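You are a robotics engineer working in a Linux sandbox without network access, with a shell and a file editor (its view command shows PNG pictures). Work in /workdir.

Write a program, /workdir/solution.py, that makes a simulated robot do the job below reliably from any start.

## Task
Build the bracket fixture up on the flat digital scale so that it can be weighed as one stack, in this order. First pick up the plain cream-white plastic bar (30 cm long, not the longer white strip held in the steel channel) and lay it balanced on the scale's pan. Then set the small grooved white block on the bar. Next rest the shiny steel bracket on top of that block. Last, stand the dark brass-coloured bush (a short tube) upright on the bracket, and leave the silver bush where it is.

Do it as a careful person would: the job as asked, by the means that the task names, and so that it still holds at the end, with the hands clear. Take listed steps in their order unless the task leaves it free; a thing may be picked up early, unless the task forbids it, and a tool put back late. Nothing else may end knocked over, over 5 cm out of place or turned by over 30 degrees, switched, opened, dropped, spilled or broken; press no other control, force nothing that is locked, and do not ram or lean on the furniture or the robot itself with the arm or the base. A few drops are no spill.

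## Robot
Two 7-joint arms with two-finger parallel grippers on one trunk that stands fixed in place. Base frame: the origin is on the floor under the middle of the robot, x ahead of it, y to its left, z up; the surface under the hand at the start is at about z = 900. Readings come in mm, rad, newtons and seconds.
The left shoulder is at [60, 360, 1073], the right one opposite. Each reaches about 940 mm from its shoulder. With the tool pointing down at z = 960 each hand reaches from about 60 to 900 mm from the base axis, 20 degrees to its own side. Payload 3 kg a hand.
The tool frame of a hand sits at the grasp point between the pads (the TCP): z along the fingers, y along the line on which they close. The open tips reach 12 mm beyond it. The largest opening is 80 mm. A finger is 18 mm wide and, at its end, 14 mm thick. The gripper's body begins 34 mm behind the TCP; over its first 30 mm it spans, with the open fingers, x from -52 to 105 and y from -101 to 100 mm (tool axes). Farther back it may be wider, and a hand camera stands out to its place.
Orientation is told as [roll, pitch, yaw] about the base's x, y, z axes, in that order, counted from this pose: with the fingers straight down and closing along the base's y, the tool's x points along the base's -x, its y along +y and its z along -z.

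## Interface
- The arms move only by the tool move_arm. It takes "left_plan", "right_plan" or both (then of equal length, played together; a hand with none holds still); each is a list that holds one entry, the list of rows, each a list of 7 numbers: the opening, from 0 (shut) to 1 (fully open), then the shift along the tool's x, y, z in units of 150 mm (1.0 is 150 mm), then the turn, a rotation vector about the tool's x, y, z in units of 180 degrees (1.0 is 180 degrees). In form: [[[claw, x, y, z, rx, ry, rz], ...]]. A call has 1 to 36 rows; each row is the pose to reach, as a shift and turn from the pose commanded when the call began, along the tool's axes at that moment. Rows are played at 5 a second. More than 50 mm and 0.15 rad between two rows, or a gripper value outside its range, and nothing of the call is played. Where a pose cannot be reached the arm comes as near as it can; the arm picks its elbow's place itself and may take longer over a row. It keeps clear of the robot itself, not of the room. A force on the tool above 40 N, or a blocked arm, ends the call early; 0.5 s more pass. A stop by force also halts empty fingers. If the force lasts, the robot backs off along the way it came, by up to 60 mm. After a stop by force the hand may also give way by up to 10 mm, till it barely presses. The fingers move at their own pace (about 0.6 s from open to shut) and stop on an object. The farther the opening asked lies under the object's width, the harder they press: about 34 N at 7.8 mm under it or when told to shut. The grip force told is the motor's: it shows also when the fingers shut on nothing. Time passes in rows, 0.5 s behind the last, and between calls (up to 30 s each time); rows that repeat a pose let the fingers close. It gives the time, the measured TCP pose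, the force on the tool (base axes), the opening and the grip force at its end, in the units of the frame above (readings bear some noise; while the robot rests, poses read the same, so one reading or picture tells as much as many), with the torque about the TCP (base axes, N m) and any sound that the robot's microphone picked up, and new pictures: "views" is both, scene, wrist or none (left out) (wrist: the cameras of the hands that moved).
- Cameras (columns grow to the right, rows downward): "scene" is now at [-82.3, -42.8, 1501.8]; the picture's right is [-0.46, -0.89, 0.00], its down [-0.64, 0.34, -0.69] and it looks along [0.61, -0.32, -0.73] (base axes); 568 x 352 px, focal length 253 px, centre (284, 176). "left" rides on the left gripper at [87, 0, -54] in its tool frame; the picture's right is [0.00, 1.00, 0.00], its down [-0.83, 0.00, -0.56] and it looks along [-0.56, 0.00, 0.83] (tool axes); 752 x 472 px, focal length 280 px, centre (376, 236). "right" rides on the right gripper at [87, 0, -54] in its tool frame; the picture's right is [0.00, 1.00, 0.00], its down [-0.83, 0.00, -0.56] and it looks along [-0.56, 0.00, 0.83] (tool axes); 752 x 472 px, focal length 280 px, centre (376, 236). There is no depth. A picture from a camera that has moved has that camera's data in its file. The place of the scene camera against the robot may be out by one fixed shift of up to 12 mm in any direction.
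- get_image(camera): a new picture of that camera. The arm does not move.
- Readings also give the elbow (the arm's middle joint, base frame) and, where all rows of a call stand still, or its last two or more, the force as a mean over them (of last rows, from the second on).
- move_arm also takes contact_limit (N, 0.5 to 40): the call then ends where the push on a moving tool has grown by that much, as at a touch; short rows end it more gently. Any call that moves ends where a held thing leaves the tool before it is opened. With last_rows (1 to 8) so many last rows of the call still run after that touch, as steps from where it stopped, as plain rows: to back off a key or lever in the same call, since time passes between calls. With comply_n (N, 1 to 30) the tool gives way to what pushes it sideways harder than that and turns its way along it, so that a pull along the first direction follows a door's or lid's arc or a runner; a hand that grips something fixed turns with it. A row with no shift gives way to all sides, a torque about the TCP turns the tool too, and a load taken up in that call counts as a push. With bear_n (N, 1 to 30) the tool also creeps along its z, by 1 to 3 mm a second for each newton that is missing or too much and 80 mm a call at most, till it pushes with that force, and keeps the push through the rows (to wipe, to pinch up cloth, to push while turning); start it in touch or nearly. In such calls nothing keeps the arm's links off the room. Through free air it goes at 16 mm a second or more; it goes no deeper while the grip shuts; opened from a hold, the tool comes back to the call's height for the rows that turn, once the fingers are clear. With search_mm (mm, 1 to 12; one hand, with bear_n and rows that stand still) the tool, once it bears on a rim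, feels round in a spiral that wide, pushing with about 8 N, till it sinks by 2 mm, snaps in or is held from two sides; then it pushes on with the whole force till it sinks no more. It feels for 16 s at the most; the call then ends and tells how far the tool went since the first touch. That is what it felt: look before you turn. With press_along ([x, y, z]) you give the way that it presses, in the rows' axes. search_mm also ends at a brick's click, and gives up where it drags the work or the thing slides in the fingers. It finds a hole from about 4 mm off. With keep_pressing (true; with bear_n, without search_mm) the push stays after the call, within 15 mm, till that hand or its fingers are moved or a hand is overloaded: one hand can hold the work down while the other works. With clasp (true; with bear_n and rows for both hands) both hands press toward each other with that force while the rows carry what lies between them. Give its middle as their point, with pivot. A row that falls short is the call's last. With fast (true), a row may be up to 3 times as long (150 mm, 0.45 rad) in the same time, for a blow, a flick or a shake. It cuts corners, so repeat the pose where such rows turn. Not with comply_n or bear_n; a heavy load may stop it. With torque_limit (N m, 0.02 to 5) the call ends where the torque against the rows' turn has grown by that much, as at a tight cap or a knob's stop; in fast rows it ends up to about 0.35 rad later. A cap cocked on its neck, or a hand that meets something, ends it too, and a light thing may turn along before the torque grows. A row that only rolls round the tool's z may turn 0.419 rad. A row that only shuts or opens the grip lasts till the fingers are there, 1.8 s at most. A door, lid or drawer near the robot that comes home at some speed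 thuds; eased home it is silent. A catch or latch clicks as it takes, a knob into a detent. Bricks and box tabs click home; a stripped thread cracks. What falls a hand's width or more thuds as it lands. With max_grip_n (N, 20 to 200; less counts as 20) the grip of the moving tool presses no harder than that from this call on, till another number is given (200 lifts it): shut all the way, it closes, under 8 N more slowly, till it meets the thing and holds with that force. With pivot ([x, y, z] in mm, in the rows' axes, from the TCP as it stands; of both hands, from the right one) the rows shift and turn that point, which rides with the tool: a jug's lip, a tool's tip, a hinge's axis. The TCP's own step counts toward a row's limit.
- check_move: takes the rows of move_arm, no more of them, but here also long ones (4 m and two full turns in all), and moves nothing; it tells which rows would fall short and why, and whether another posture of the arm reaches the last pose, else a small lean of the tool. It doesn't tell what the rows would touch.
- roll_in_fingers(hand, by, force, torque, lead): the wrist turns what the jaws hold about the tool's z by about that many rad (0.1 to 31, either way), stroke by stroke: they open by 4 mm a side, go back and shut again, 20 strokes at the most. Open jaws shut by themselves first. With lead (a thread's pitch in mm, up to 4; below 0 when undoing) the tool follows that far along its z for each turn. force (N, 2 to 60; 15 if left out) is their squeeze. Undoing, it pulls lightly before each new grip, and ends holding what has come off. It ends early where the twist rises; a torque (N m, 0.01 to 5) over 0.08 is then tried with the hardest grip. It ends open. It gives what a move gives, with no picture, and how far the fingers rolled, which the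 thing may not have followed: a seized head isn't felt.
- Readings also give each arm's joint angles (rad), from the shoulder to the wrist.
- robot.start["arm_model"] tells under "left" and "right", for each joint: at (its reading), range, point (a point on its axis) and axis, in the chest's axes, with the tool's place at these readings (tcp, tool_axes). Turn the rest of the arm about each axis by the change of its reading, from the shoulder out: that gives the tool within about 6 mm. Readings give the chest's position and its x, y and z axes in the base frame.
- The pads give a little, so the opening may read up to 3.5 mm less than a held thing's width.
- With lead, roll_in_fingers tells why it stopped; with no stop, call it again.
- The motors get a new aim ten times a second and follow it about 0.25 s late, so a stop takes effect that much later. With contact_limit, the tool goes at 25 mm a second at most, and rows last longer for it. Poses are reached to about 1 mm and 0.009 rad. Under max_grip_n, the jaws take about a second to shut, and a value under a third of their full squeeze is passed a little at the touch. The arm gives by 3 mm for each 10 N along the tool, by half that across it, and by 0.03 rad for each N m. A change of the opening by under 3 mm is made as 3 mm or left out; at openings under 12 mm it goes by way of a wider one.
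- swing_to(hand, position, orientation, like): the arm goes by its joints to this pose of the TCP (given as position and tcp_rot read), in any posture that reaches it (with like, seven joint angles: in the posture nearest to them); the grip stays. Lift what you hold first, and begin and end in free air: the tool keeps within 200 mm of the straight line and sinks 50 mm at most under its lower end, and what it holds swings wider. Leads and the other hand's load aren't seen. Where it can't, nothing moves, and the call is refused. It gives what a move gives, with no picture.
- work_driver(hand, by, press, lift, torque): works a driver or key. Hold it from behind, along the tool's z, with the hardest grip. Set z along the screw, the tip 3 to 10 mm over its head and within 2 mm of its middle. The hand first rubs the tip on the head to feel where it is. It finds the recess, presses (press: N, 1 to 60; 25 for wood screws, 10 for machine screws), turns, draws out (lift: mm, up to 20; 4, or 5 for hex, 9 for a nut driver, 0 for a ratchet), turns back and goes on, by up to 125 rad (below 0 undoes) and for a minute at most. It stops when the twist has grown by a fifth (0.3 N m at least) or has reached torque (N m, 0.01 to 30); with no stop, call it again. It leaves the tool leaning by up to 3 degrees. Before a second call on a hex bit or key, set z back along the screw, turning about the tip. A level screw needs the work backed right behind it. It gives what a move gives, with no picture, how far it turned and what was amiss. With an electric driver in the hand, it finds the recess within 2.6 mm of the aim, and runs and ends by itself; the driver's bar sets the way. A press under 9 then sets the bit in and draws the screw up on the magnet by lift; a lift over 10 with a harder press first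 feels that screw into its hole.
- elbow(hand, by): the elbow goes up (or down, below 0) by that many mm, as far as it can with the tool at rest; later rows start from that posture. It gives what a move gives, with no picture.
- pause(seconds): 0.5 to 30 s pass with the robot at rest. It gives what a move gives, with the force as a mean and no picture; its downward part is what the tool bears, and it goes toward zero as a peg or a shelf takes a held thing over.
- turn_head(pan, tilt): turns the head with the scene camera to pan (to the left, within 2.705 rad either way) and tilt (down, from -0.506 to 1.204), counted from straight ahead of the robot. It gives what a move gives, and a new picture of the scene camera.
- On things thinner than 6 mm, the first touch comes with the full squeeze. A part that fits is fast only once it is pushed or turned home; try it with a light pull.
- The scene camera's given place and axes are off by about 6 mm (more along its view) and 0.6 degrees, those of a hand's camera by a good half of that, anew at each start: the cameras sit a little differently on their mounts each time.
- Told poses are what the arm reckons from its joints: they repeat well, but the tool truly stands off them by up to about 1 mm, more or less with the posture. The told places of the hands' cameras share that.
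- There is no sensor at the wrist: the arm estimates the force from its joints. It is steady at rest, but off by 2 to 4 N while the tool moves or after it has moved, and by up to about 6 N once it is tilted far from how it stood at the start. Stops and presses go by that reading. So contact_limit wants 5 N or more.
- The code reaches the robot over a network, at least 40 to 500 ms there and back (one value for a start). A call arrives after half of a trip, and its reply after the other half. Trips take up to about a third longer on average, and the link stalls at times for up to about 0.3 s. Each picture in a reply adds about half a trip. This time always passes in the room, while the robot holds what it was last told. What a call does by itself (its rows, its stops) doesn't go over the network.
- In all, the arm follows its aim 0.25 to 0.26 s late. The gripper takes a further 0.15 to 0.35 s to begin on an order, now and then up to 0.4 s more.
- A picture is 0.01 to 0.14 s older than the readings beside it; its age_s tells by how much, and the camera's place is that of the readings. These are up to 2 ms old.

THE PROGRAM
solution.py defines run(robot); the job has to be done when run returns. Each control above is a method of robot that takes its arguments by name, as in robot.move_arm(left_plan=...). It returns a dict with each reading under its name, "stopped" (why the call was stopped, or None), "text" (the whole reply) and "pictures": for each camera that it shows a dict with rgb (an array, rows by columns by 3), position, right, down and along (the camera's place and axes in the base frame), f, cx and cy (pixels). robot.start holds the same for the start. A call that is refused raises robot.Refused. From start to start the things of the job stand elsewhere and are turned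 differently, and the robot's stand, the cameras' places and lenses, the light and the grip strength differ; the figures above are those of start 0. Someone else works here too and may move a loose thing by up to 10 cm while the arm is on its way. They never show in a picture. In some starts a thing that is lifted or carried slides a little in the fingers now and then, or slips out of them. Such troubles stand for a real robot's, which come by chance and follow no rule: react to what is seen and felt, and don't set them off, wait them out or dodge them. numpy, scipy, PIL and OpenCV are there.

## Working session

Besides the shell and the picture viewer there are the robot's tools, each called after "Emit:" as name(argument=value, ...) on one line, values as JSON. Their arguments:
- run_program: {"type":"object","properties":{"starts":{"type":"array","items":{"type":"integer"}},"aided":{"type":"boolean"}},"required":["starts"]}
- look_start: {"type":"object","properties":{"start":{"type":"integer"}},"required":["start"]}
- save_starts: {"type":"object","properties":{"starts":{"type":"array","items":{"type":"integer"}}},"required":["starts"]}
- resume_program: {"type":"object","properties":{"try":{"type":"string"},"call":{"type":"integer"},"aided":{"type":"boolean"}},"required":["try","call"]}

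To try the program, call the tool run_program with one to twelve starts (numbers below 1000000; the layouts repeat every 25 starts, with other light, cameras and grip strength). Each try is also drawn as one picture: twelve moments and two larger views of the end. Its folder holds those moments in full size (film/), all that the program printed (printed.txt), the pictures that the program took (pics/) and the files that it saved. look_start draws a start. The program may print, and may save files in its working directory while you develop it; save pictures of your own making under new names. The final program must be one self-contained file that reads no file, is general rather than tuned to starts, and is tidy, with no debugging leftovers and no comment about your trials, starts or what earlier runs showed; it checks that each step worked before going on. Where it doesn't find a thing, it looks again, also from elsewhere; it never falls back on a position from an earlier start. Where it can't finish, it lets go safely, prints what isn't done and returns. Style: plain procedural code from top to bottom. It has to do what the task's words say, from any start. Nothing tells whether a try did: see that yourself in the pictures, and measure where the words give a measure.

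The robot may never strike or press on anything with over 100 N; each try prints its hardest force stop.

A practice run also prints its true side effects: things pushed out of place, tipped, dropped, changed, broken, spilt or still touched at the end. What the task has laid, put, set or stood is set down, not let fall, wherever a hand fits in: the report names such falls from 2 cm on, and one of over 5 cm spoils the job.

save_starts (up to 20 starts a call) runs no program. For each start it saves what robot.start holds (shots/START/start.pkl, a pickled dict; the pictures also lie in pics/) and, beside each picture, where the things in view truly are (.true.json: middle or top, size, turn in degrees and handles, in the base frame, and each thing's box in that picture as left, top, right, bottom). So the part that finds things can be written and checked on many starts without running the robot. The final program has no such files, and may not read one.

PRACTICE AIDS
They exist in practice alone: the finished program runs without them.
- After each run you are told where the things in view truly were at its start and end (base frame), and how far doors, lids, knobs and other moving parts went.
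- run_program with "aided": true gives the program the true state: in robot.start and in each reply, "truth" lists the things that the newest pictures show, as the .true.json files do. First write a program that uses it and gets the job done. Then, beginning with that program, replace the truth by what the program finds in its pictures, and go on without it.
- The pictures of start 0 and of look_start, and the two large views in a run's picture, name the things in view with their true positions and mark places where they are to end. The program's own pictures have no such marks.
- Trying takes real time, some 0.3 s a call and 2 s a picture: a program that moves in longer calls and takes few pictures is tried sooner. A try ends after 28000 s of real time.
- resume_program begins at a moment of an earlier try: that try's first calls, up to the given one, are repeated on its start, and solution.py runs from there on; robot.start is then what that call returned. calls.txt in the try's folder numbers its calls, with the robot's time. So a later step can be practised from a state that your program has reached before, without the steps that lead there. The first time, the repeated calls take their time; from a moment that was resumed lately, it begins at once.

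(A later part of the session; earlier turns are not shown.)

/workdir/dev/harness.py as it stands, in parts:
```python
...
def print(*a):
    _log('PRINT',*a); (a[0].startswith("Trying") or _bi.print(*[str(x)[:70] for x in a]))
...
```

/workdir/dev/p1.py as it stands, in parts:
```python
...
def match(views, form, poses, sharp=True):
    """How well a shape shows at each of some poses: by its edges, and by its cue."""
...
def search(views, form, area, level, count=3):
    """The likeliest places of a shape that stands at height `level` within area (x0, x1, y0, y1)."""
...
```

Emit:
run_program(starts=[6,11,12,13,17,18], aided=true)

```text
start 6: the program ran to its end; ended at 1699 s after 712 calls; force stops 0; side effects: none; picture: runs/018_start6/film.png
truly, at the start (base frame, mm): white bar middle [460.0, -300.0, 1036.0], turned -90.0 degrees; parts scale pan top [488.0, -56.0, 918.0], turned -90.0 degrees; white nest block middle [569.0, 279.0, 913.0], turned 6.0 degrees; steel bracket middle [753.0, -174.0, 917.0], turned 135.0 degrees; brass bush middle [537.0, 178.0, 917.0], turned -42.0 degrees; parts bin middle [470.0, -300.0, 962.0], turned -90.0 degrees; blue reset button middle [695.0, -555.0, 977.0], slid to -0.0 (shut 0.0, open 4.0); parts scale tare button middle [384.0, -111.0, 919.0], slid to -0.0 (shut 0.0, open 2.0); parts scale middle [470.0, -56.0, 909.0], turned -90.0 degrees; steel bush middle [690.0, 34.0, 917.0], turned -90.0 degrees; green push button middle [695.0, -603.0, 977.0], slid to -0.0 (shut 0.0, open 4.0)
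truly, at the end (base frame, mm): white bar middle [480.0, -48.0, 929.0], turned -8.0 degrees; parts scale pan top [488.0, -56.0, 918.0], turned -90.0 degrees; white nest block middle [478.0, -50.0, 953.0], turned -8.0 degrees; steel bracket middle [478.0, -51.0, 983.0], turned 137.0 degrees; brass bush middle [472.0, -45.0, 986.0], turned -141.0 degrees; parts bin middle [470.0, -300.0, 962.0], turned -90.0 degrees; blue reset button middle [695.0, -555.0, 977.0], slid to -0.0 (shut 0.0, open 4.0); green push button middle [695.0, -603.0, 977.0], slid to -0.0 (shut 0.0, open 4.0); yellow weld button middle [695.0, -651.0, 977.0], slid to -0.0 (shut 0.0, open 4.0)
truly, parts that move: blue reset button slides from 0 (shut) to 4 (open) mm: -0 at the start, -0 to -0 on the way, -0 at the end; parts scale tare button slides from 0 (shut) to 2 (open) mm: -0 at the start, -0 to -0 on the way, -0 at the end; green push button slides from 0 (shut) to 4 (open) mm: -0 at the start, -0 to -0 on the way, -0 at the end; yellow weld button slides from 0 (shut) to 4 (open) mm: -0 at the start, -0 to -0 on the way, -0 at the end; white teach button slides from 0 (shut) to 4 (open) mm: -0 at the start, -0 to -0 on the way, -0 at the end; red main switch turns from 0 (shut) to 90 (open) degrees: 90 at the start, 90 to 90 on the way, 90 at the end; red emergency stop button slides from 0 (shut) to 8 (open) mm: 0 at the start, 0 to 0 on the way, 0 at the end; press ram slides from 0 (shut) to 62 (open) mm: -0 at the start, -0 to -0 on the way, -0 at the end
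The stack stands on the scale.

start 11: the program ran to its end; ended at 1672 s after 721 calls; force stops 3, the hardest at 54 N; side effects: bracket was dropped, not set down; picture: runs/018_start11/film.png
truly, at the start (base frame, mm): white bar middle [410.0, -300.0, 1036.0], turned -90.0 degrees; parts scale pan top [438.0, -116.0, 918.0], turned -90.0 degrees; white nest block middle [699.0, 297.0, 913.0], turned 89.0 degrees; steel bracket middle [670.0, -385.0, 917.0], turned -46.0 degrees; brass bush middle [771.0, 39.0, 917.0], turned 135.0 degrees; parts bin middle [420.0, -300.0, 962.0], turned -90.0 degrees; parts scale middle [420.0, -116.0, 909.0], turned -90.0 degrees; steel bush middle [640.0, -26.0, 917.0], turned -90.0 degrees; blue reset button middle [645.0, -555.0, 977.0], slid to -0.0 (shut 0.0, open 4.0); green push button middle [645.0, -603.0, 977.0], slid to -0.0 (shut 0.0, open 4.0)
truly, at the end (base frame, mm): white bar middle [431.0, -114.0, 929.0], turned -15.0 degrees; parts scale pan top [438.0, -116.0, 918.0], turned -90.0 degrees; white nest block middle [423.0, -103.0, 953.0], turned 53.0 degrees; steel bracket middle [476.0, -195.0, 949.0], turned 8.0 degrees; brass bush middle [771.0, 39.0, 917.0], turned 135.0 degrees; parts bin middle [416.0, -302.0, 962.0], turned -90.0 degrees; blue reset button middle [645.0, -555.0, 977.0], slid to -0.0 (shut 0.0, open 4.0); green push button middle [645.0, -603.0, 977.0], slid to -0.0 (shut 0.0, open 4.0); yellow weld button middle [645.0, -651.0, 977.0], slid to -0.0 (shut 0.0, open 4.0); white teach button middle [645.0, -699.0, 977.0], slid to -0.0 (shut 0.0, open 4.0); sponge middle [600.0, 720.0, 916.0]; parts scale tare button middle [334.0, -171.0, 919.0], slid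 to -0.0 (shut 0.0, open 2.0)
truly, parts that move: blue reset button slides from 0 (shut) to 4 (open) mm: -0 at the start, -0 to -0 on the way, -0 at the end; green push button slides from 0 (shut) to 4 (open) mm: -0 at the start, -0 to -0 on the way, -0 at the end; yellow weld button slides from 0 (shut) to 4 (open) mm: -0 at the start, -0 to -0 on the way, -0 at the end; white teach button slides from 0 (shut) to 4 (open) mm: -0 at the start, -0 to -0 on the way, -0 at the end; press ram slides from 0 (shut) to 62 (open) mm: -0 at the start, -0 to -0 on the way, -0 at the end; parts scale tare button slides from 0 (shut) to 2 (open) mm: -0 at the start, -0 to -0 on the way, -0 at the end; red main switch turns from 0 (shut) to 90 (open) degrees: 90 at the start, 90 to 90 on the way, 90 at the end; red emergency stop button slides from 0 (shut) to 8 (open) mm: 0 at the start, 0 to 0 on the way, 0 at the end
While letting go: a hand fell short of its aim
Not done: bracket, bush

start 12: the program ran to its end; ended at 1139 s after 528 calls; force stops 0; side effects: none; picture: runs/018_start12/film.png
truly, at the start (base frame, mm): white bar middle [460.0, -250.0, 1036.0], turned -90.0 degrees; parts scale pan top [488.0, 265.0, 918.0], turned -90.0 degrees; white nest block middle [531.0, 481.0, 913.0], turned 80.0 degrees; steel bracket middle [688.0, -3.0, 917.0], turned -51.0 degrees; brass bush middle [804.0, 122.0, 917.0], turned 131.0 degrees; parts bin middle [470.0, -250.0, 962.0], turned -90.0 degrees; steel bush middle [690.0, 355.0, 917.0], turned -90.0 degrees; parts scale middle [470.0, 265.0, 909.0], turned -90.0 degrees; parts scale tare button middle [384.0, 210.0, 919.0], slid to -0.0 (shut 0.0, open 2.0)
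truly, at the end (base frame, mm): white bar middle [478.0, 255.0, 929.0], turned -76.0 degrees; white nest block middle [477.0, 254.0, 953.0], turned 104.0 degrees; steel bracket middle [475.0, 257.0, 983.0], turned 29.0 degrees; brass bush middle [483.0, 262.0, 986.0], turned 31.0 degrees; parts bin middle [470.0, -250.0, 962.0], turned -90.0 degrees; parts scale middle [470.0, 265.0, 909.0], turned -90.0 degrees; parts scale tare button middle [384.0, 210.0, 919.0], slid to -0.0 (shut 0.0, open 2.0); blue reset button middle [695.0, -505.0, 977.0], slid to -0.0 (shut 0.0, open 4.0); green push button middle [695.0, -553.0, 977.0], slid to -0.0 (shut 0.0, open 4.0); yellow weld button middle [695.0, -601.0, 977.0], slid to -0.0 (shut 0.0, open 4.0); white teach button middle [695.0, -649.0, 977.0], slid to -0.0 (shut 0.0, open 4.0)
truly, parts that move: parts scale tare button slides from 0 (shut) to 2 (open) mm: -0 at the start, -0 to -0 on the way, -0 at the end; blue reset button slides from 0 (shut) to 4 (open) mm: -0 at the start, -0 to -0 on the way, -0 at the end; green push button slides from 0 (shut) to 4 (open) mm: -0 at the start, -0 to -0 on the way, -0 at the end; yellow weld button slides from 0 (shut) to 4 (open) mm: -0 at the start, -0 to -0 on the way, -0 at the end; white teach button slides from 0 (shut) to 4 (open) mm: -0 at the start, -0 to -0 on the way, -0 at the end; red main switch turns from 0 (shut) to 90 (open) degrees: 90 at the start, 90 to 90 on the way, 90 at the end; red emergency stop button slides from 0 (shut) to 8 (open) mm: 0 at the start, 0 to 0 on the way, 0 at the end; press ram slides from 0 (shut) to 62 (open) mm: -0 at the start, -0 to -0 on the way, -0 at the end
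The stack stands on the scale.

start 13: the program ran to its end; ended at 1737 s after 712 calls; force stops 0; side effects: bush tipped; picture: runs/018_start13/film.png
truly, at the start (base frame, mm): white bar middle [460.0, -400.0, 1036.0], turned -90.0 degrees; parts scale pan top [488.0, 88.0, 918.0], turned -90.0 degrees; white nest block middle [718.0, 395.0, 913.0], turned -54.0 degrees; steel bracket middle [545.0, -117.0, 917.0], turned -98.0 degrees; brass bush middle [603.0, 345.0, 917.0], turned 154.0 degrees; parts scale middle [470.0, 88.0, 909.0], turned -90.0 degrees; steel bush middle [690.0, 178.0, 917.0], turned -90.0 degrees; parts bin middle [470.0, -400.0, 962.0], turned -90.0 degrees
truly, at the end (base frame, mm): white bar middle [467.0, 91.0, 929.0], turned -110.0 degrees; white nest block middle [467.0, 97.0, 953.0], turned -110.0 degrees; steel bracket middle [468.0, 100.0, 983.0], turned -97.0 degrees; brass bush middle [464.0, 92.0, 986.0], turned 115.0 degrees; parts bin middle [470.0, -400.0, 962.0], turned -90.0 degrees; sponge middle [650.0, 620.0, 916.0]
truly, parts that move: parts scale tare button slides from 0 (shut) to 2 (open) mm: -0 at the start, -0 to -0 on the way, -0 at the end; blue reset button slides from 0 (shut) to 4 (open) mm: -0 at the start, -0 to -0 on the way, -0 at the end; green push button slides from 0 (shut) to 4 (open) mm: -0 at the start, -0 to -0 on the way, -0 at the end; yellow weld button slides from 0 (shut) to 4 (open) mm: -0 at the start, -0 to -0 on the way, -0 at the end
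The stack stands on the scale.

start 17: the program ran to its end; ended at 1800 s after 795 calls; force stops 0; side effects: none; picture: runs/018_start17/film.png
truly, at the start (base frame, mm): white bar middle [410.0, -300.0, 1036.0], turned -90.0 degrees; parts scale pan top [438.0, 84.0, 918.0], turned -90.0 degrees; white nest block middle [501.0, 395.0, 913.0], turned -129.0 degrees; steel bracket middle [635.0, -137.0, 917.0], turned 121.0 degrees; brass bush middle [775.0, 153.0, 917.0], turned 0.0 degrees; parts bin middle [420.0, -300.0, 962.0], turned -90.0 degrees; steel bush middle [640.0, 174.0, 917.0], turned -90.0 degrees; parts scale middle [420.0, 84.0, 909.0], turned -90.0 degrees
truly, at the end (base frame, mm): white bar middle [436.0, 85.0, 929.0], turned -113.0 degrees; white nest block middle [436.0, 90.0, 953.0], turned -115.0 degrees; steel bracket middle [435.0, 90.0, 983.0], turned 140.0 degrees; brass bush middle [614.0, 315.0, 917.0], turned -26.0 degrees; parts bin middle [420.0, -300.0, 962.0], turned -90.0 degrees; blue reset button middle [645.0, -555.0, 977.0], slid to -0.0 (shut 0.0, open 4.0); green push button middle [645.0, -603.0, 977.0], slid to -0.0 (shut 0.0, open 4.0); yellow weld button middle [645.0, -651.0, 977.0], slid to -0.0 (shut 0.0, open 4.0); white teach button middle [645.0, -699.0, 977.0], slid to -0.0 (shut 0.0, open 4.0); sponge middle [600.0, 720.0, 916.0]
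truly, parts that move: blue reset button slides from 0 (shut) to 4 (open) mm: -0 at the start, -0 to -0 on the way, -0 at the end; green push button slides from 0 (shut) to 4 (open) mm: -0 at the start, -0 to -0 on the way, -0 at the end; yellow weld button slides from 0 (shut) to 4 (open) mm: -0 at the start, -0 to -0 on the way, -0 at the end; white teach button slides from 0 (shut) to 4 (open) mm: -0 at the start, -0 to -0 on the way, -0 at the end; parts scale tare button slides from 0 (shut) to 2 (open) mm: -0 at the start, -0 to -0 on the way, -0 at the end; press ram slides from 0 (shut) to 62 (open) mm: -0 at the start, -0 to -0 on the way, -0 at the end; red main switch turns from 0 (shut) to 90 (open) degrees: 90 at the start, 90 to 90 on the way, 90 at the end; red emergency stop button slides from 0 (shut) to 8 (open) mm: 0 at the start, 0 to 0 on the way, 0 at the end
Not done: bush

start 18: the program ran to its end; ended at 1508 s after 711 calls; force stops 0; side effects: none; picture: runs/018_start18/film.png
truly, at the start (base frame, mm): white bar middle [460.0, -350.0, 1036.0], turned -90.0 degrees; parts scale pan top [488.0, -154.0, 918.0], turned -90.0 degrees; white nest block middle [762.0, 271.0, 913.0], turned -164.0 degrees; steel bracket middle [826.0, -136.0, 917.0], turned -128.0 degrees; brass bush middle [644.0, -60.0, 917.0], turned 162.0 degrees; parts bin middle [470.0, -350.0, 962.0], turned -90.0 degrees; parts scale tare button middle [384.0, -209.0, 919.0], slid to -0.0 (shut 0.0, open 2.0); parts scale middle [470.0, -154.0, 909.0], turned -90.0 degrees; steel bush middle [690.0, -64.0, 917.0], turned -90.0 degrees
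truly, at the end (base frame, mm): white bar middle [480.0, -155.0, 929.0], turned -15.0 degrees; white nest block middle [481.0, -154.0, 953.0], turned 165.0 degrees; steel bracket middle [481.0, -148.0, 983.0], turned -138.0 degrees; brass bush middle [472.0, -153.0, 986.0], turned -104.0 degrees; parts bin middle [470.0, -350.0, 962.0], turned -90.0 degrees; parts scale tare button middle [384.0, -209.0, 919.0], slid to -0.0 (shut 0.0, open 2.0); blue reset button middle [695.0, -605.0, 977.0], slid to -0.0 (shut 0.0, open 4.0); green push button middle [695.0, -653.0, 977.0], slid to -0.0 (shut 0.0, open 4.0)
truly, parts that move: parts scale tare button slides from 0 (shut) to 2 (open) mm: -0 at the start, -0 to -0 on the way, -0 at the end; blue reset button slides from 0 (shut) to 4 (open) mm: -0 at the start, -0 to -0 on the way, -0 at the end; green push button slides from 0 (shut) to 4 (open) mm: -0 at the start, -0 to -0 on the way, -0 at the end; yellow weld button slides from 0 (shut) to 4 (open) mm: -0 at the start, -0 to -0 on the way, -0 at the end; white teach button slides from 0 (shut) to 4 (open) mm: -0 at the start, -0 to -0 on the way, -0 at the end; red main switch turns from 0 (shut) to 90 (open) degrees: 90 at the start, 90 to 90 on the way, 90 at the end; red emergency stop button slides from 0 (shut) to 8 (open) mm: 0 at the start, 0 to 0 on the way, 0 at the end
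The stack stands on the scale.
```

```bash
cd /workdir; cat > dev/ev.py <<'E'
# event summary of runs: drops, what was found next, troubles
import sys,re
for run in sys.argv[1:]:
    print('==',run); wait=None; out=[]
    for l in open(f'runs/{run}/log.txt'):
        m=re.match(r'\[(\d+) \d+s\] (.*)',l)
        if not m: out.append(l.strip()[:100]); continue
        n,t=m.groups(); t=re.sub(r'(\d)\.\d([], )])',r'\1\2',t)
        if t.startswith('CHAOS'): wait=t.split()[2]; out.append(f"\n{n} drop {wait}"+(' '+re.search(r'\(.*?\)',t)[0].split(' ')[0]+' '+t.split('dir')[1] if wait=='bush' else ''))
        elif t.startswith('UPEND'): out.append(t.split(' at')[0]); wait='bush'
        elif 'PRINT' in t and 'chaos' not in t:
            out.append(f"\n{n} ! "+('SLIP' if 'left the tool' in t else t[6:].replace('Trying again: ','')[:60])); 
            if 'left the tool' in t: wait='*'
        elif t.startswith('find') and wait and wait in('*',t.split()[1]):
            if ' True ' in t:
                e=re.search(r'err \[(.*?)\]',t); tt=re.search(r'true y\S+ (t\d+)',t)
                err=round(sum(float(x)**2 for x in e[1].split())**.5) if e else -1
                out.append(f"-> {t.split()[1] if wait=='*' else ''}{re.search(r'[(].*?[)]',t)[0]} {tt and tt[1]}"+(f" ERR{err}" if err>5 else '')); wait=None
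            else: out.append('notfound')
        elif t.startswith('hold'):
            e=re.search(r'nominal +err \[(.*?)\]',t)
            if e and max(abs(float(x)) for x in e[1].split())>5: out.append(f'\n{n} slid {t.split()[1]} {e[1]}')
    print(re.sub(' +',' ',' '.join(out)))
E
python3 dev/ev.py 018_start6 018_start12 018_start13 018_start17 018_start18 | cut -c1-150
```

```text
== 018_start6

50 drop block -> (509,27,919 y0 t39) t39 
110 drop block -> (539,45,910 y0 t21) t22 
134 ! the block isn't where it was 
192 ! SLIP -> block(555,66,900 y-175 t0) t90 
221 ! SLIP -> block(713,148,900 y28 t0) t0 
278 drop bracket -> (752,-171,900 y132 t0) t0 
309 drop bracket 
319 ! a hand fell short of its aim -> (753,-170,900 y129 t0) t0 
350 drop bracket -> (538,-70,963 y147 t16) t16 
438 drop bush (489,19,1027 [-0 -1. -0. ] was 0 -> (488,113,900 y-53 t0) t90 UPEND top dir [-0.58 0.77 0.26] -> (504,234,900 y-0 t0) t0 
499 drop bush (550,56,997 [-0 -0 0] was 0 -> (551,58,900 y-0 t0) t0 
534 drop bush (521,20,1027 [-0 -0 0] was 0 -> (521,17,918 y-0 t0) t0 
563 drop bush (505,-1,1027 [-0 -0 -0. ] was 0 -> (517,19,918 y-100 t0) t90 UPEND top dir [0.13 0.96 0.26] -> (618,200,900 y-0 t0) t0 
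627 drop bush (525,47,1012 [-0 -0 0] was 0 -> (608,133,900 y2 t0) t90 UPEND top dir [0.97 0.04 0.26] -> (617,199,900 y-0 t0) t0 
712 ! The stack stands on the scale.
== 018_start12

50 drop block -> (497,338,940 y-86 t0) t0 
78 drop block -> (494,338,940 y-85 t0) t0 
129 drop bracket -> (450,227,907 y-69 t72) t27 ERR151 
158 ! the bracket isn't where it was 
216 drop bracket -> (542,150,940 y-2 t0) t0 
245 drop bracket -> (527,167,940 y16 t0) t0 
297 drop bush (598,124,988 [-0 0 -0. ] was 0 -> (595,129,900 y-0 t0) t0 
325 drop bush (541,194,1027 [-0 0 0] was 0 -> (535,201,940 y-0 t0) t0 
359 drop bush (537,203,1007 [0. 0. 1.] was 0 -> (569,208,918 y12 t0) t90 UPEND top dir [0.95 0.18 0.26] -> (687,80,900 y-0 t0) t0 
421 drop bush (535,216,1027 [-0 0 0. ] was 0 -> (687,79,900 y-0 t0) t0 
450 drop bush (573,182,997 [-0 0 0] was 0 -> (591,163,900 y-52 t0) t90 UPEND top dir [ 0.61 -0.75 0.26] 
479 ! SLIP -> bush(586,172,900 y-0 t0) t0 
528 ! The stack stands on the scale.
== 018_start13

51 drop block -> (503,246,930 y-98 t35) t35 
111 drop block -> (469,211,940 y80 t0) t0 
163 drop bracket -> (521,-43,923 y-87 t24) t26 
228 drop bracket -> (600,39,909 y-92 t18) t19 
287 drop bracket -> (542,45,928 y-107 t20) t20 
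375 drop bush (517,187,1027 [-0 -0 -0. ] was 0 -> (630,205,900 y9 t0) t90 UPEND top dir [0.96 0.14 0.26] -> (690,320,900 y-0 t0) t0 
436 drop bush (607,133,982 [-0 -0 0] was 0 -> (614,137,900 y-0 t0) t0 
482 drop bush (541,113,1027 [-1. -0 0. ] was 0 -> (620,79,900 y-0 t0) t180 
517 drop bush (544,84,1027 [-0 0 0] was 180 -> (657,67,900 y13 t0) t90 UPEND top dir [0. 0. 1.] 
555 slid bush -0 -11. 1. 
565 ! a hand fell short of its aim 
568 ! a hand fell short of its aim 
571 ! a hand fell short of its aim 
574 ! a hand fell short of its aim -> (699,-110,900 y4 t0) t90 UPEND top dir [-0.97 -0.02 0.26] 
619 ! a hand fell short of its aim 
625 ! a hand fell short of its aim 
628 ! a hand fell short of its aim 
633 ! a hand fell short of its aim -> (695,-127,900 y-0 t0) t180 
666 drop bush (574,45,1012 [-0 0 0] was 180 -> (566,49,918 y-0 t0) t180 
712 ! The stack stands on the scale.
== 018_start17

49 drop block -> (475,269,921 y54 t24) t24 
106 ! the grip on the block missed 
120 ! the block isn't where it was 
138 drop block -> (463,247,928 y73 t37) t37 
203 ! SLIP -> block(499,400,900 y59 t0) t0 
232 ! SLIP -> block(457,376,900 y59 t0) t0 
285 drop bracket notfound -> (464,14,945 y129 t35) t34 
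370 drop bracket -> (533,28,922 y131 t16) t16 
412 ! a hand fell short of its aim 
418 ! a hand fell short of its aim 
423 ! a hand fell short of its aim 
455 drop bracket -> (549,52,921 y128 t15) t15 
497 ! a hand fell short of its aim 
502 ! a hand fell short of its aim 
507 ! a hand fell short of its aim 
563 drop bush (542,116,1027 [-0 -0 0] was 0 -> (619,117,900 y-5 t0) t90 UPEND top dir [0. 0. 1.] 
596 slid bush -0 8 2 -> (619,310,900 y0 t0) t90 UPEND top dir [0.97 0.01 0.26] -> (653,359,900 y-0 t0) t180 
660 drop bush (527,214,982 [-0 -0 0] was 180 -> (540,234,900 y66 t0) t90 UPEND top dir [0.42 0.87 0.26] -> (613,313,900 y-0 t0) t180 
728 drop bush (462,138,1027 [-0 -0 -0. ] was 180 -> (484,195,940 y72 t0) t90 UPEND top dir [0 0.92 0.26] 
757 ! SLIP -> bush(547,247,900 y-86 t0) t90 UPEND top dir [-0.07 0.96 0.26] 
795 ! Not done: bush
== 018_start18

51 drop block -> (520,-38,900 y-0 t0) t0 
78 ! the hand met something on its way to the block 
99 drop block -> (509,-70,918 y-7 t0) t0 
154 drop bracket -> (824,-135,900 y-131 t0) t0 
184 drop bracket -> (755,-139,900 y-147 t0) t0 
220 drop bracket -> (590,-140,941 y-112 t9) t9 
280 ! SLIP -> bracket(542,117,900 y-92 t0) t0 
341 drop bush (521,-73,1027 [-0 -0 -0. ] was 0 -> (525,-21,900 y-0 t0) t180 
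371 drop bush (493,-104,1027 [-0 -0 -0. ] was 180 -> (437,13,900 y15 t0) t90 UPEND top dir [0.93 0.26 0.26] 
408 ! SLIP -> bush(451,38,900 y23 t0) t90 UPEND top dir [-0.89 -0.38 0.26] 
440 ! SLIP -> bush(424,114,900 y-0 t0) t180 
471 drop bush (458,-69,1027 [ 0 -1. 0. ] was 180 -> (391,-19,900 y80 t0) t90 UPEND top dir [0.16 0.95 0.26] 
500 ! SLIP -> bush(388,-20,900 y78 t0) t90 UPEND top dir [0.21 0.94 0.26] -> (414,114,900 y-0 t0) t180 
571 drop bush (462,-103,1027 [ 0 -1. -0. ] was 180 -> (478,-38,900 y-80 t0) t90 UPEND top dir [-0.16 0.95 0.26] 
600 ! SLIP -> bush(432,75,900 y78 t0) t90 UPEND top dir [0.19 0.95 0.26] -> (414,119,900 y-0 t0) t0 
665 drop bush (458,-85,1027 [ 0 -1. -0. ] was 0 -> (441,2,900 y-0 t0) t0 
711 ! The stack stands on the scale.
```

```bash
cd /workdir; cat dev/jj.py | head -20; p(){ awk -v a=$2 -v b=$3 '{n=substr($1,2)+0} n>=a && n<=b' runs/$1/log.txt | grep -v -E "parked|as much as|find (bar|block)|release|PRINT" | sed -E 's/ :: .*//; s/([0-9])\.[0-9]([], )])/\1\2/g; s/ +/ /g' | cut -c1-${4:-210}; }; p 018_start6 309 320; p 018_start13 545 575; p 018_start17 395 424; echo; p 018_start18 395 410;  p 018_start18 430 441; p 018_start18 490 501
```

```text
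import pickle,sys,numpy as np
J=pickle.load(open(f'runs/{sys.argv[1]}/J.pkl','rb')); h=sys.argv[2]; last=None; n=0
for r in J:
    q=np.array(r[h+'_joint angles'])
    if last is None or np.abs(q-last).max()>.25:
        print(np.round(r[h+'_position']).astype(int).tolist(),np.round(r[h+'_tcp_rot'],1).tolist(),q.round(1).tolist(),np.round(r[h+'_elbow']).astype(int).tolist()); last=q; n+=1
        if n>=int(sys.argv[3]): break
[309 734s] move: stopped in row 6 (right hand): the held thing left the tool; the commanded pose is now the measured one ([706, -143, 989], [0, -0, -0], 0)
[309 734s] CHAOS drop bracket (633,-116,997 y143 t0) d 12 dir [-0 0 0. ] was 0
[311 738s] shut 0.0
[317 757s] move: right hand out of reach, approached as far as the arm can: row 16 (row 16: the arm is stretched; short by 10 mm and 0.017 rad) ([732, -247, 1121], [1, 0, 1], 80)
[319 759s] move: right hand out of reach, approached as far as the arm can: row 4 (row 4: the arm is stretched; short by 13 mm and 0 rad) ([696, -117, 1118], [0, 0, -0], 80)
[545 1332s] check: left hand would fall short: row 34, 35 (row 34: the arm is stretched; short by 23 mm and 4.136 rad; another posture of the arm reaches the last pose
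[546 1332s] check: left hand would fall short: row 34, 35 (row 34: the arm is stretched; short by 27 mm and 4.817 rad; another posture of the arm reaches the last pose
[547 1332s] transfer bush right cost 27 grip [ 0. 0. 17.] lean 0 skew 0 tool (657,67,917 y103 t0) goal (700,-120,900 y-0 t0) s 649 clear 32
[550 1342s] find bush True (662,58,900 y15 t0) err [ 2 -9 1. ] true y102 t90 z[896, 933]
[553 1349s] shut 35.0
[553 1349s] UPEND top dir [0. 0. 1.] at (662,58,900 y15 t0)
[555 1352s] hold bush w 35 change (-1,-0,-0 y-2 t0) nominal err [ -0 -11. 1. ] true y87 t90 z[923, 961] fit err [ -1 -11 0]
[565 1378s] move: right hand out of reach, approached as far as the arm can: row 16 (row 16: the arm is stretched; short by 11 mm and 0.017 rad) ([720, -210, 1116], [1, -0, 0], 80)
[568 1389s] move: right hand out of reach, approached as far as the arm can: row 16 (row 16: the arm is stretched; short by 13 mm and 0.017 rad) ([721, -213, 1119], [-0, -0, 1], 80)
[571 1400s] move: right hand out of reach, approached as far as the arm can: row 16 (row 16: the arm is stretched; short by 11 mm and 0.017 rad) ([721, -210, 1117], [0, -0, 1], 80)
[574 1411s] move: right hand out of reach, approached as far as the arm can: row 17 (row 17: the arm is stretched; short by 13 mm and 0.017 rad) ([721, -213, 1116], [0, 0, 0], 80)
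[396 916s] find bracket True (534,30,922 y130 t16) err [0 1 1] true y129 t16 z[898, 979]
[399 922s] shut 64.0
[401 925s] hold bracket w 64 change (-0,-0,-0 y-2 t2) nominal err [-0 2 0] true y117 t1 z[926, 962] fit err [ 0 3 -0]
[410 949s] move: right hand out of reach, approached as far as the arm can: row 17 (row 17: the arm is stretched; short by 6 mm and 0 rad) ([720, -172, 1119], [-0, 0, 0], 79)
[412 952s] move: right hand out of reach, approached as far as the arm can: row 5 (row 5: the arm is stretched; short by 25 mm and 0 rad) ([659, -26, 1118], [0, -1, 1], 79)
[416 964s] move: right hand out of reach, approached as far as the arm can: row 17 (row 17: the arm is stretched; short by 6 mm and 0 rad) ([720, -170, 1122], [-0, 1, -1], 79)
[418 966s] move: right hand out of reach, approached as far as the arm can: row 5 (row 5: the arm is stretched; short by 24 mm and 0 rad) ([659, -26, 1120], [0, 0, -1], 79)
[421 977s] move: right hand out of reach, approached as far as the arm can: row 17 (row 17: the arm is stretched; short by 5 mm and 0 rad) ([721, -170, 1122], [-1, 0, 1], 79)
[423 979s] move: right hand out of reach, approached as far as the arm can: row 5 (row 5: the arm is stretched; short by 13 mm and 0 rad) ([654, -15, 1120], [0, 0, 1], 79)

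[398 872s] find bracket True (480,-146,966 y-138 t0) err [-1 0 0. ] true y-139 t0 z[966, 1000]
[400 880s] check: right hand would fall short: row 18, 19, 20, 21, 22, 23, 24, 25, 26, 27, 28, 29, 30, 31, 32, 33, 34, 35 (row 18: joint 2, 7 at its end (1 is at the sh
[401 880s] transfer bush left cost 6 grip [ 5. -0. 17.] lean 20 skew 0 tool (442,14,917 y-165 t20) goal (432,127,916 y30 t75) s 475 clear 7
[404 888s] find bush True (438,12,900 y15 t0) err [ 0 -0 1. ] true y105 t90 z[896, 933]
[407 894s] shut 29.5
[407 894s] UPEND top dir [0.93 0.26 0.26] at (438,12,900 y15 t0)
[408 898s] move: stopped in row 15 (left hand): the held thing left the tool; the commanded pose is now the measured one ([427, 85, 945], [0, 0, 1], 0)
[409 899s] shut 0.0
[431 938s] find bracket True (480,-146,966 y-138 t0) err [-1 0 0. ] true y-139 t0 z[966, 1000]
[433 945s] transfer bush left cost 1 grip [-5. 0. 17.] lean 20 skew 0 tool (446,36,917 y23 t20) goal (412,107,916 y60 t75) s 392 clear 27
[436 952s] find bush True (451,38,900 y23 t0) err [-0 0 1. ] true y114 t90 z[896, 933]
[439 958s] shut 29.5
[439 958s] UPEND top dir [-0.89 -0.38 0.26] at (451,38,900 y23 t0)
[440 962s] move: stopped in row 19 (left hand): the held thing left the tool; the commanded pose is now the measured one ([421, 120, 953], [0, -2, 0], 0)
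[441 963s] shut 0.0
[491 1063s] find bracket True (480,-147,966 y-138 t0) err [-0 1. 0. ] true y-138 t0 z[966, 1000]
[493 1071s] transfer bush left cost 1 grip [ 5. -0. 17.] lean 20 skew 0 tool (392,-14,917 y-100 t20) goal (432,127,916 y30 t75) s 376 clear 36
[496 1079s] find bush True (391,-19,900 y81 t0) err [-0 -0 1. ] true y171 t90 z[894, 935]
[499 1086s] shut 29.5
[499 1086s] UPEND top dir [0.16 0.95 0.26] at (391,-19,900 y81 t0)
[500 1087s] move: stopped in row 4 (left hand): the held thing left the tool; the commanded pose is now the measured one ([395, -2, 944], [0, -0, -0], 2)
[501 1088s] shut 0.0
```

```bash
cd /workdir; python3 dev/ev.py 018_start11 | cut -c1-150 | head -40; grep -E "move: " runs/018_start11/log.txt | grep -v -E "as much as|left the tool" | cut -c1-250 | head
```

```text
== 018_start11

47 ! the block isn't where it was 
67 drop block -> (485,-28,920 y67 t21) t22 
128 drop block -> (458,-24,918 y72 t23) t24 
196 ! SLIP -> block(473,41,900 y78 t0) t0 
248 drop bracket -> (671,-385,900 y-49 t0) t0 
276 drop bracket -> (480,-186,934 y12 t26) t26 
304 ! the hand met something on its way to the bracket 
322 ! the hand met something on its way to the bracket 
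340 ! the hand met something on its way to the bracket 
359 ! the hand met something on its way to the bracket 
376 ! the hand met something on its way to the bracket 
393 ! the hand met something on its way to the bracket 
411 ! the hand met something on its way to the bracket 
433 ! the hand met something on its way to the bracket 
450 ! the hand met something on its way to the bracket 
463 ! stopped in row 18 (right hand): the force on the tool passed 
470 ! the hand met something on its way to the bracket 
487 ! the hand met something on its way to the bracket 
505 ! the hand met something on its way to the bracket 
522 ! the hand met something on its way to the bracket 
535 ! stopped in row 18 (right hand): the force on the tool passed 
542 ! the hand met something on its way to the bracket 
560 ! the hand met something on its way to the bracket 
579 ! the hand met something on its way to the bracket 
593 ! stopped in row 18 (right hand): the force on the tool passed 
602 ! the hand met something on its way to the bracket 
620 ! the hand met something on its way to the bracket 
640 ! a hand fell short of its aim 
642 ! While letting go: a hand fell short of its aim 
650 ! the hand met something on its way to the bracket 
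665 ! the bracket isn't where it was 
692 ! the hand met something on its way to the bracket 
717 ! the hand met something on its way to the bracket 
721 ! Not done: bracket, bush
[463 1087s] move: stopped in row 18 (right hand): the force on the tool passed its limit at 40 N (the readings are from after the stop); the command ([542.9, -208.0, 1044.2], [0.4, 2.8, 2.5], 79.6)
[535 1253s] move: stopped in row 18 (right hand): the force on the tool passed its limit at 54 N (the readings are from after the stop); the command ([542.5, -208.8, 1047.4], [-0.9, 0.7, 5.9], 76.8)
[593 1384s] move: stopped in row 18 (right hand): the force on the tool passed its limit at 50 N (the readings are from after the stop); the command ([547.1, -240.6, 1035.8], [0.4, 2.2, 2.5], 25.8)
```

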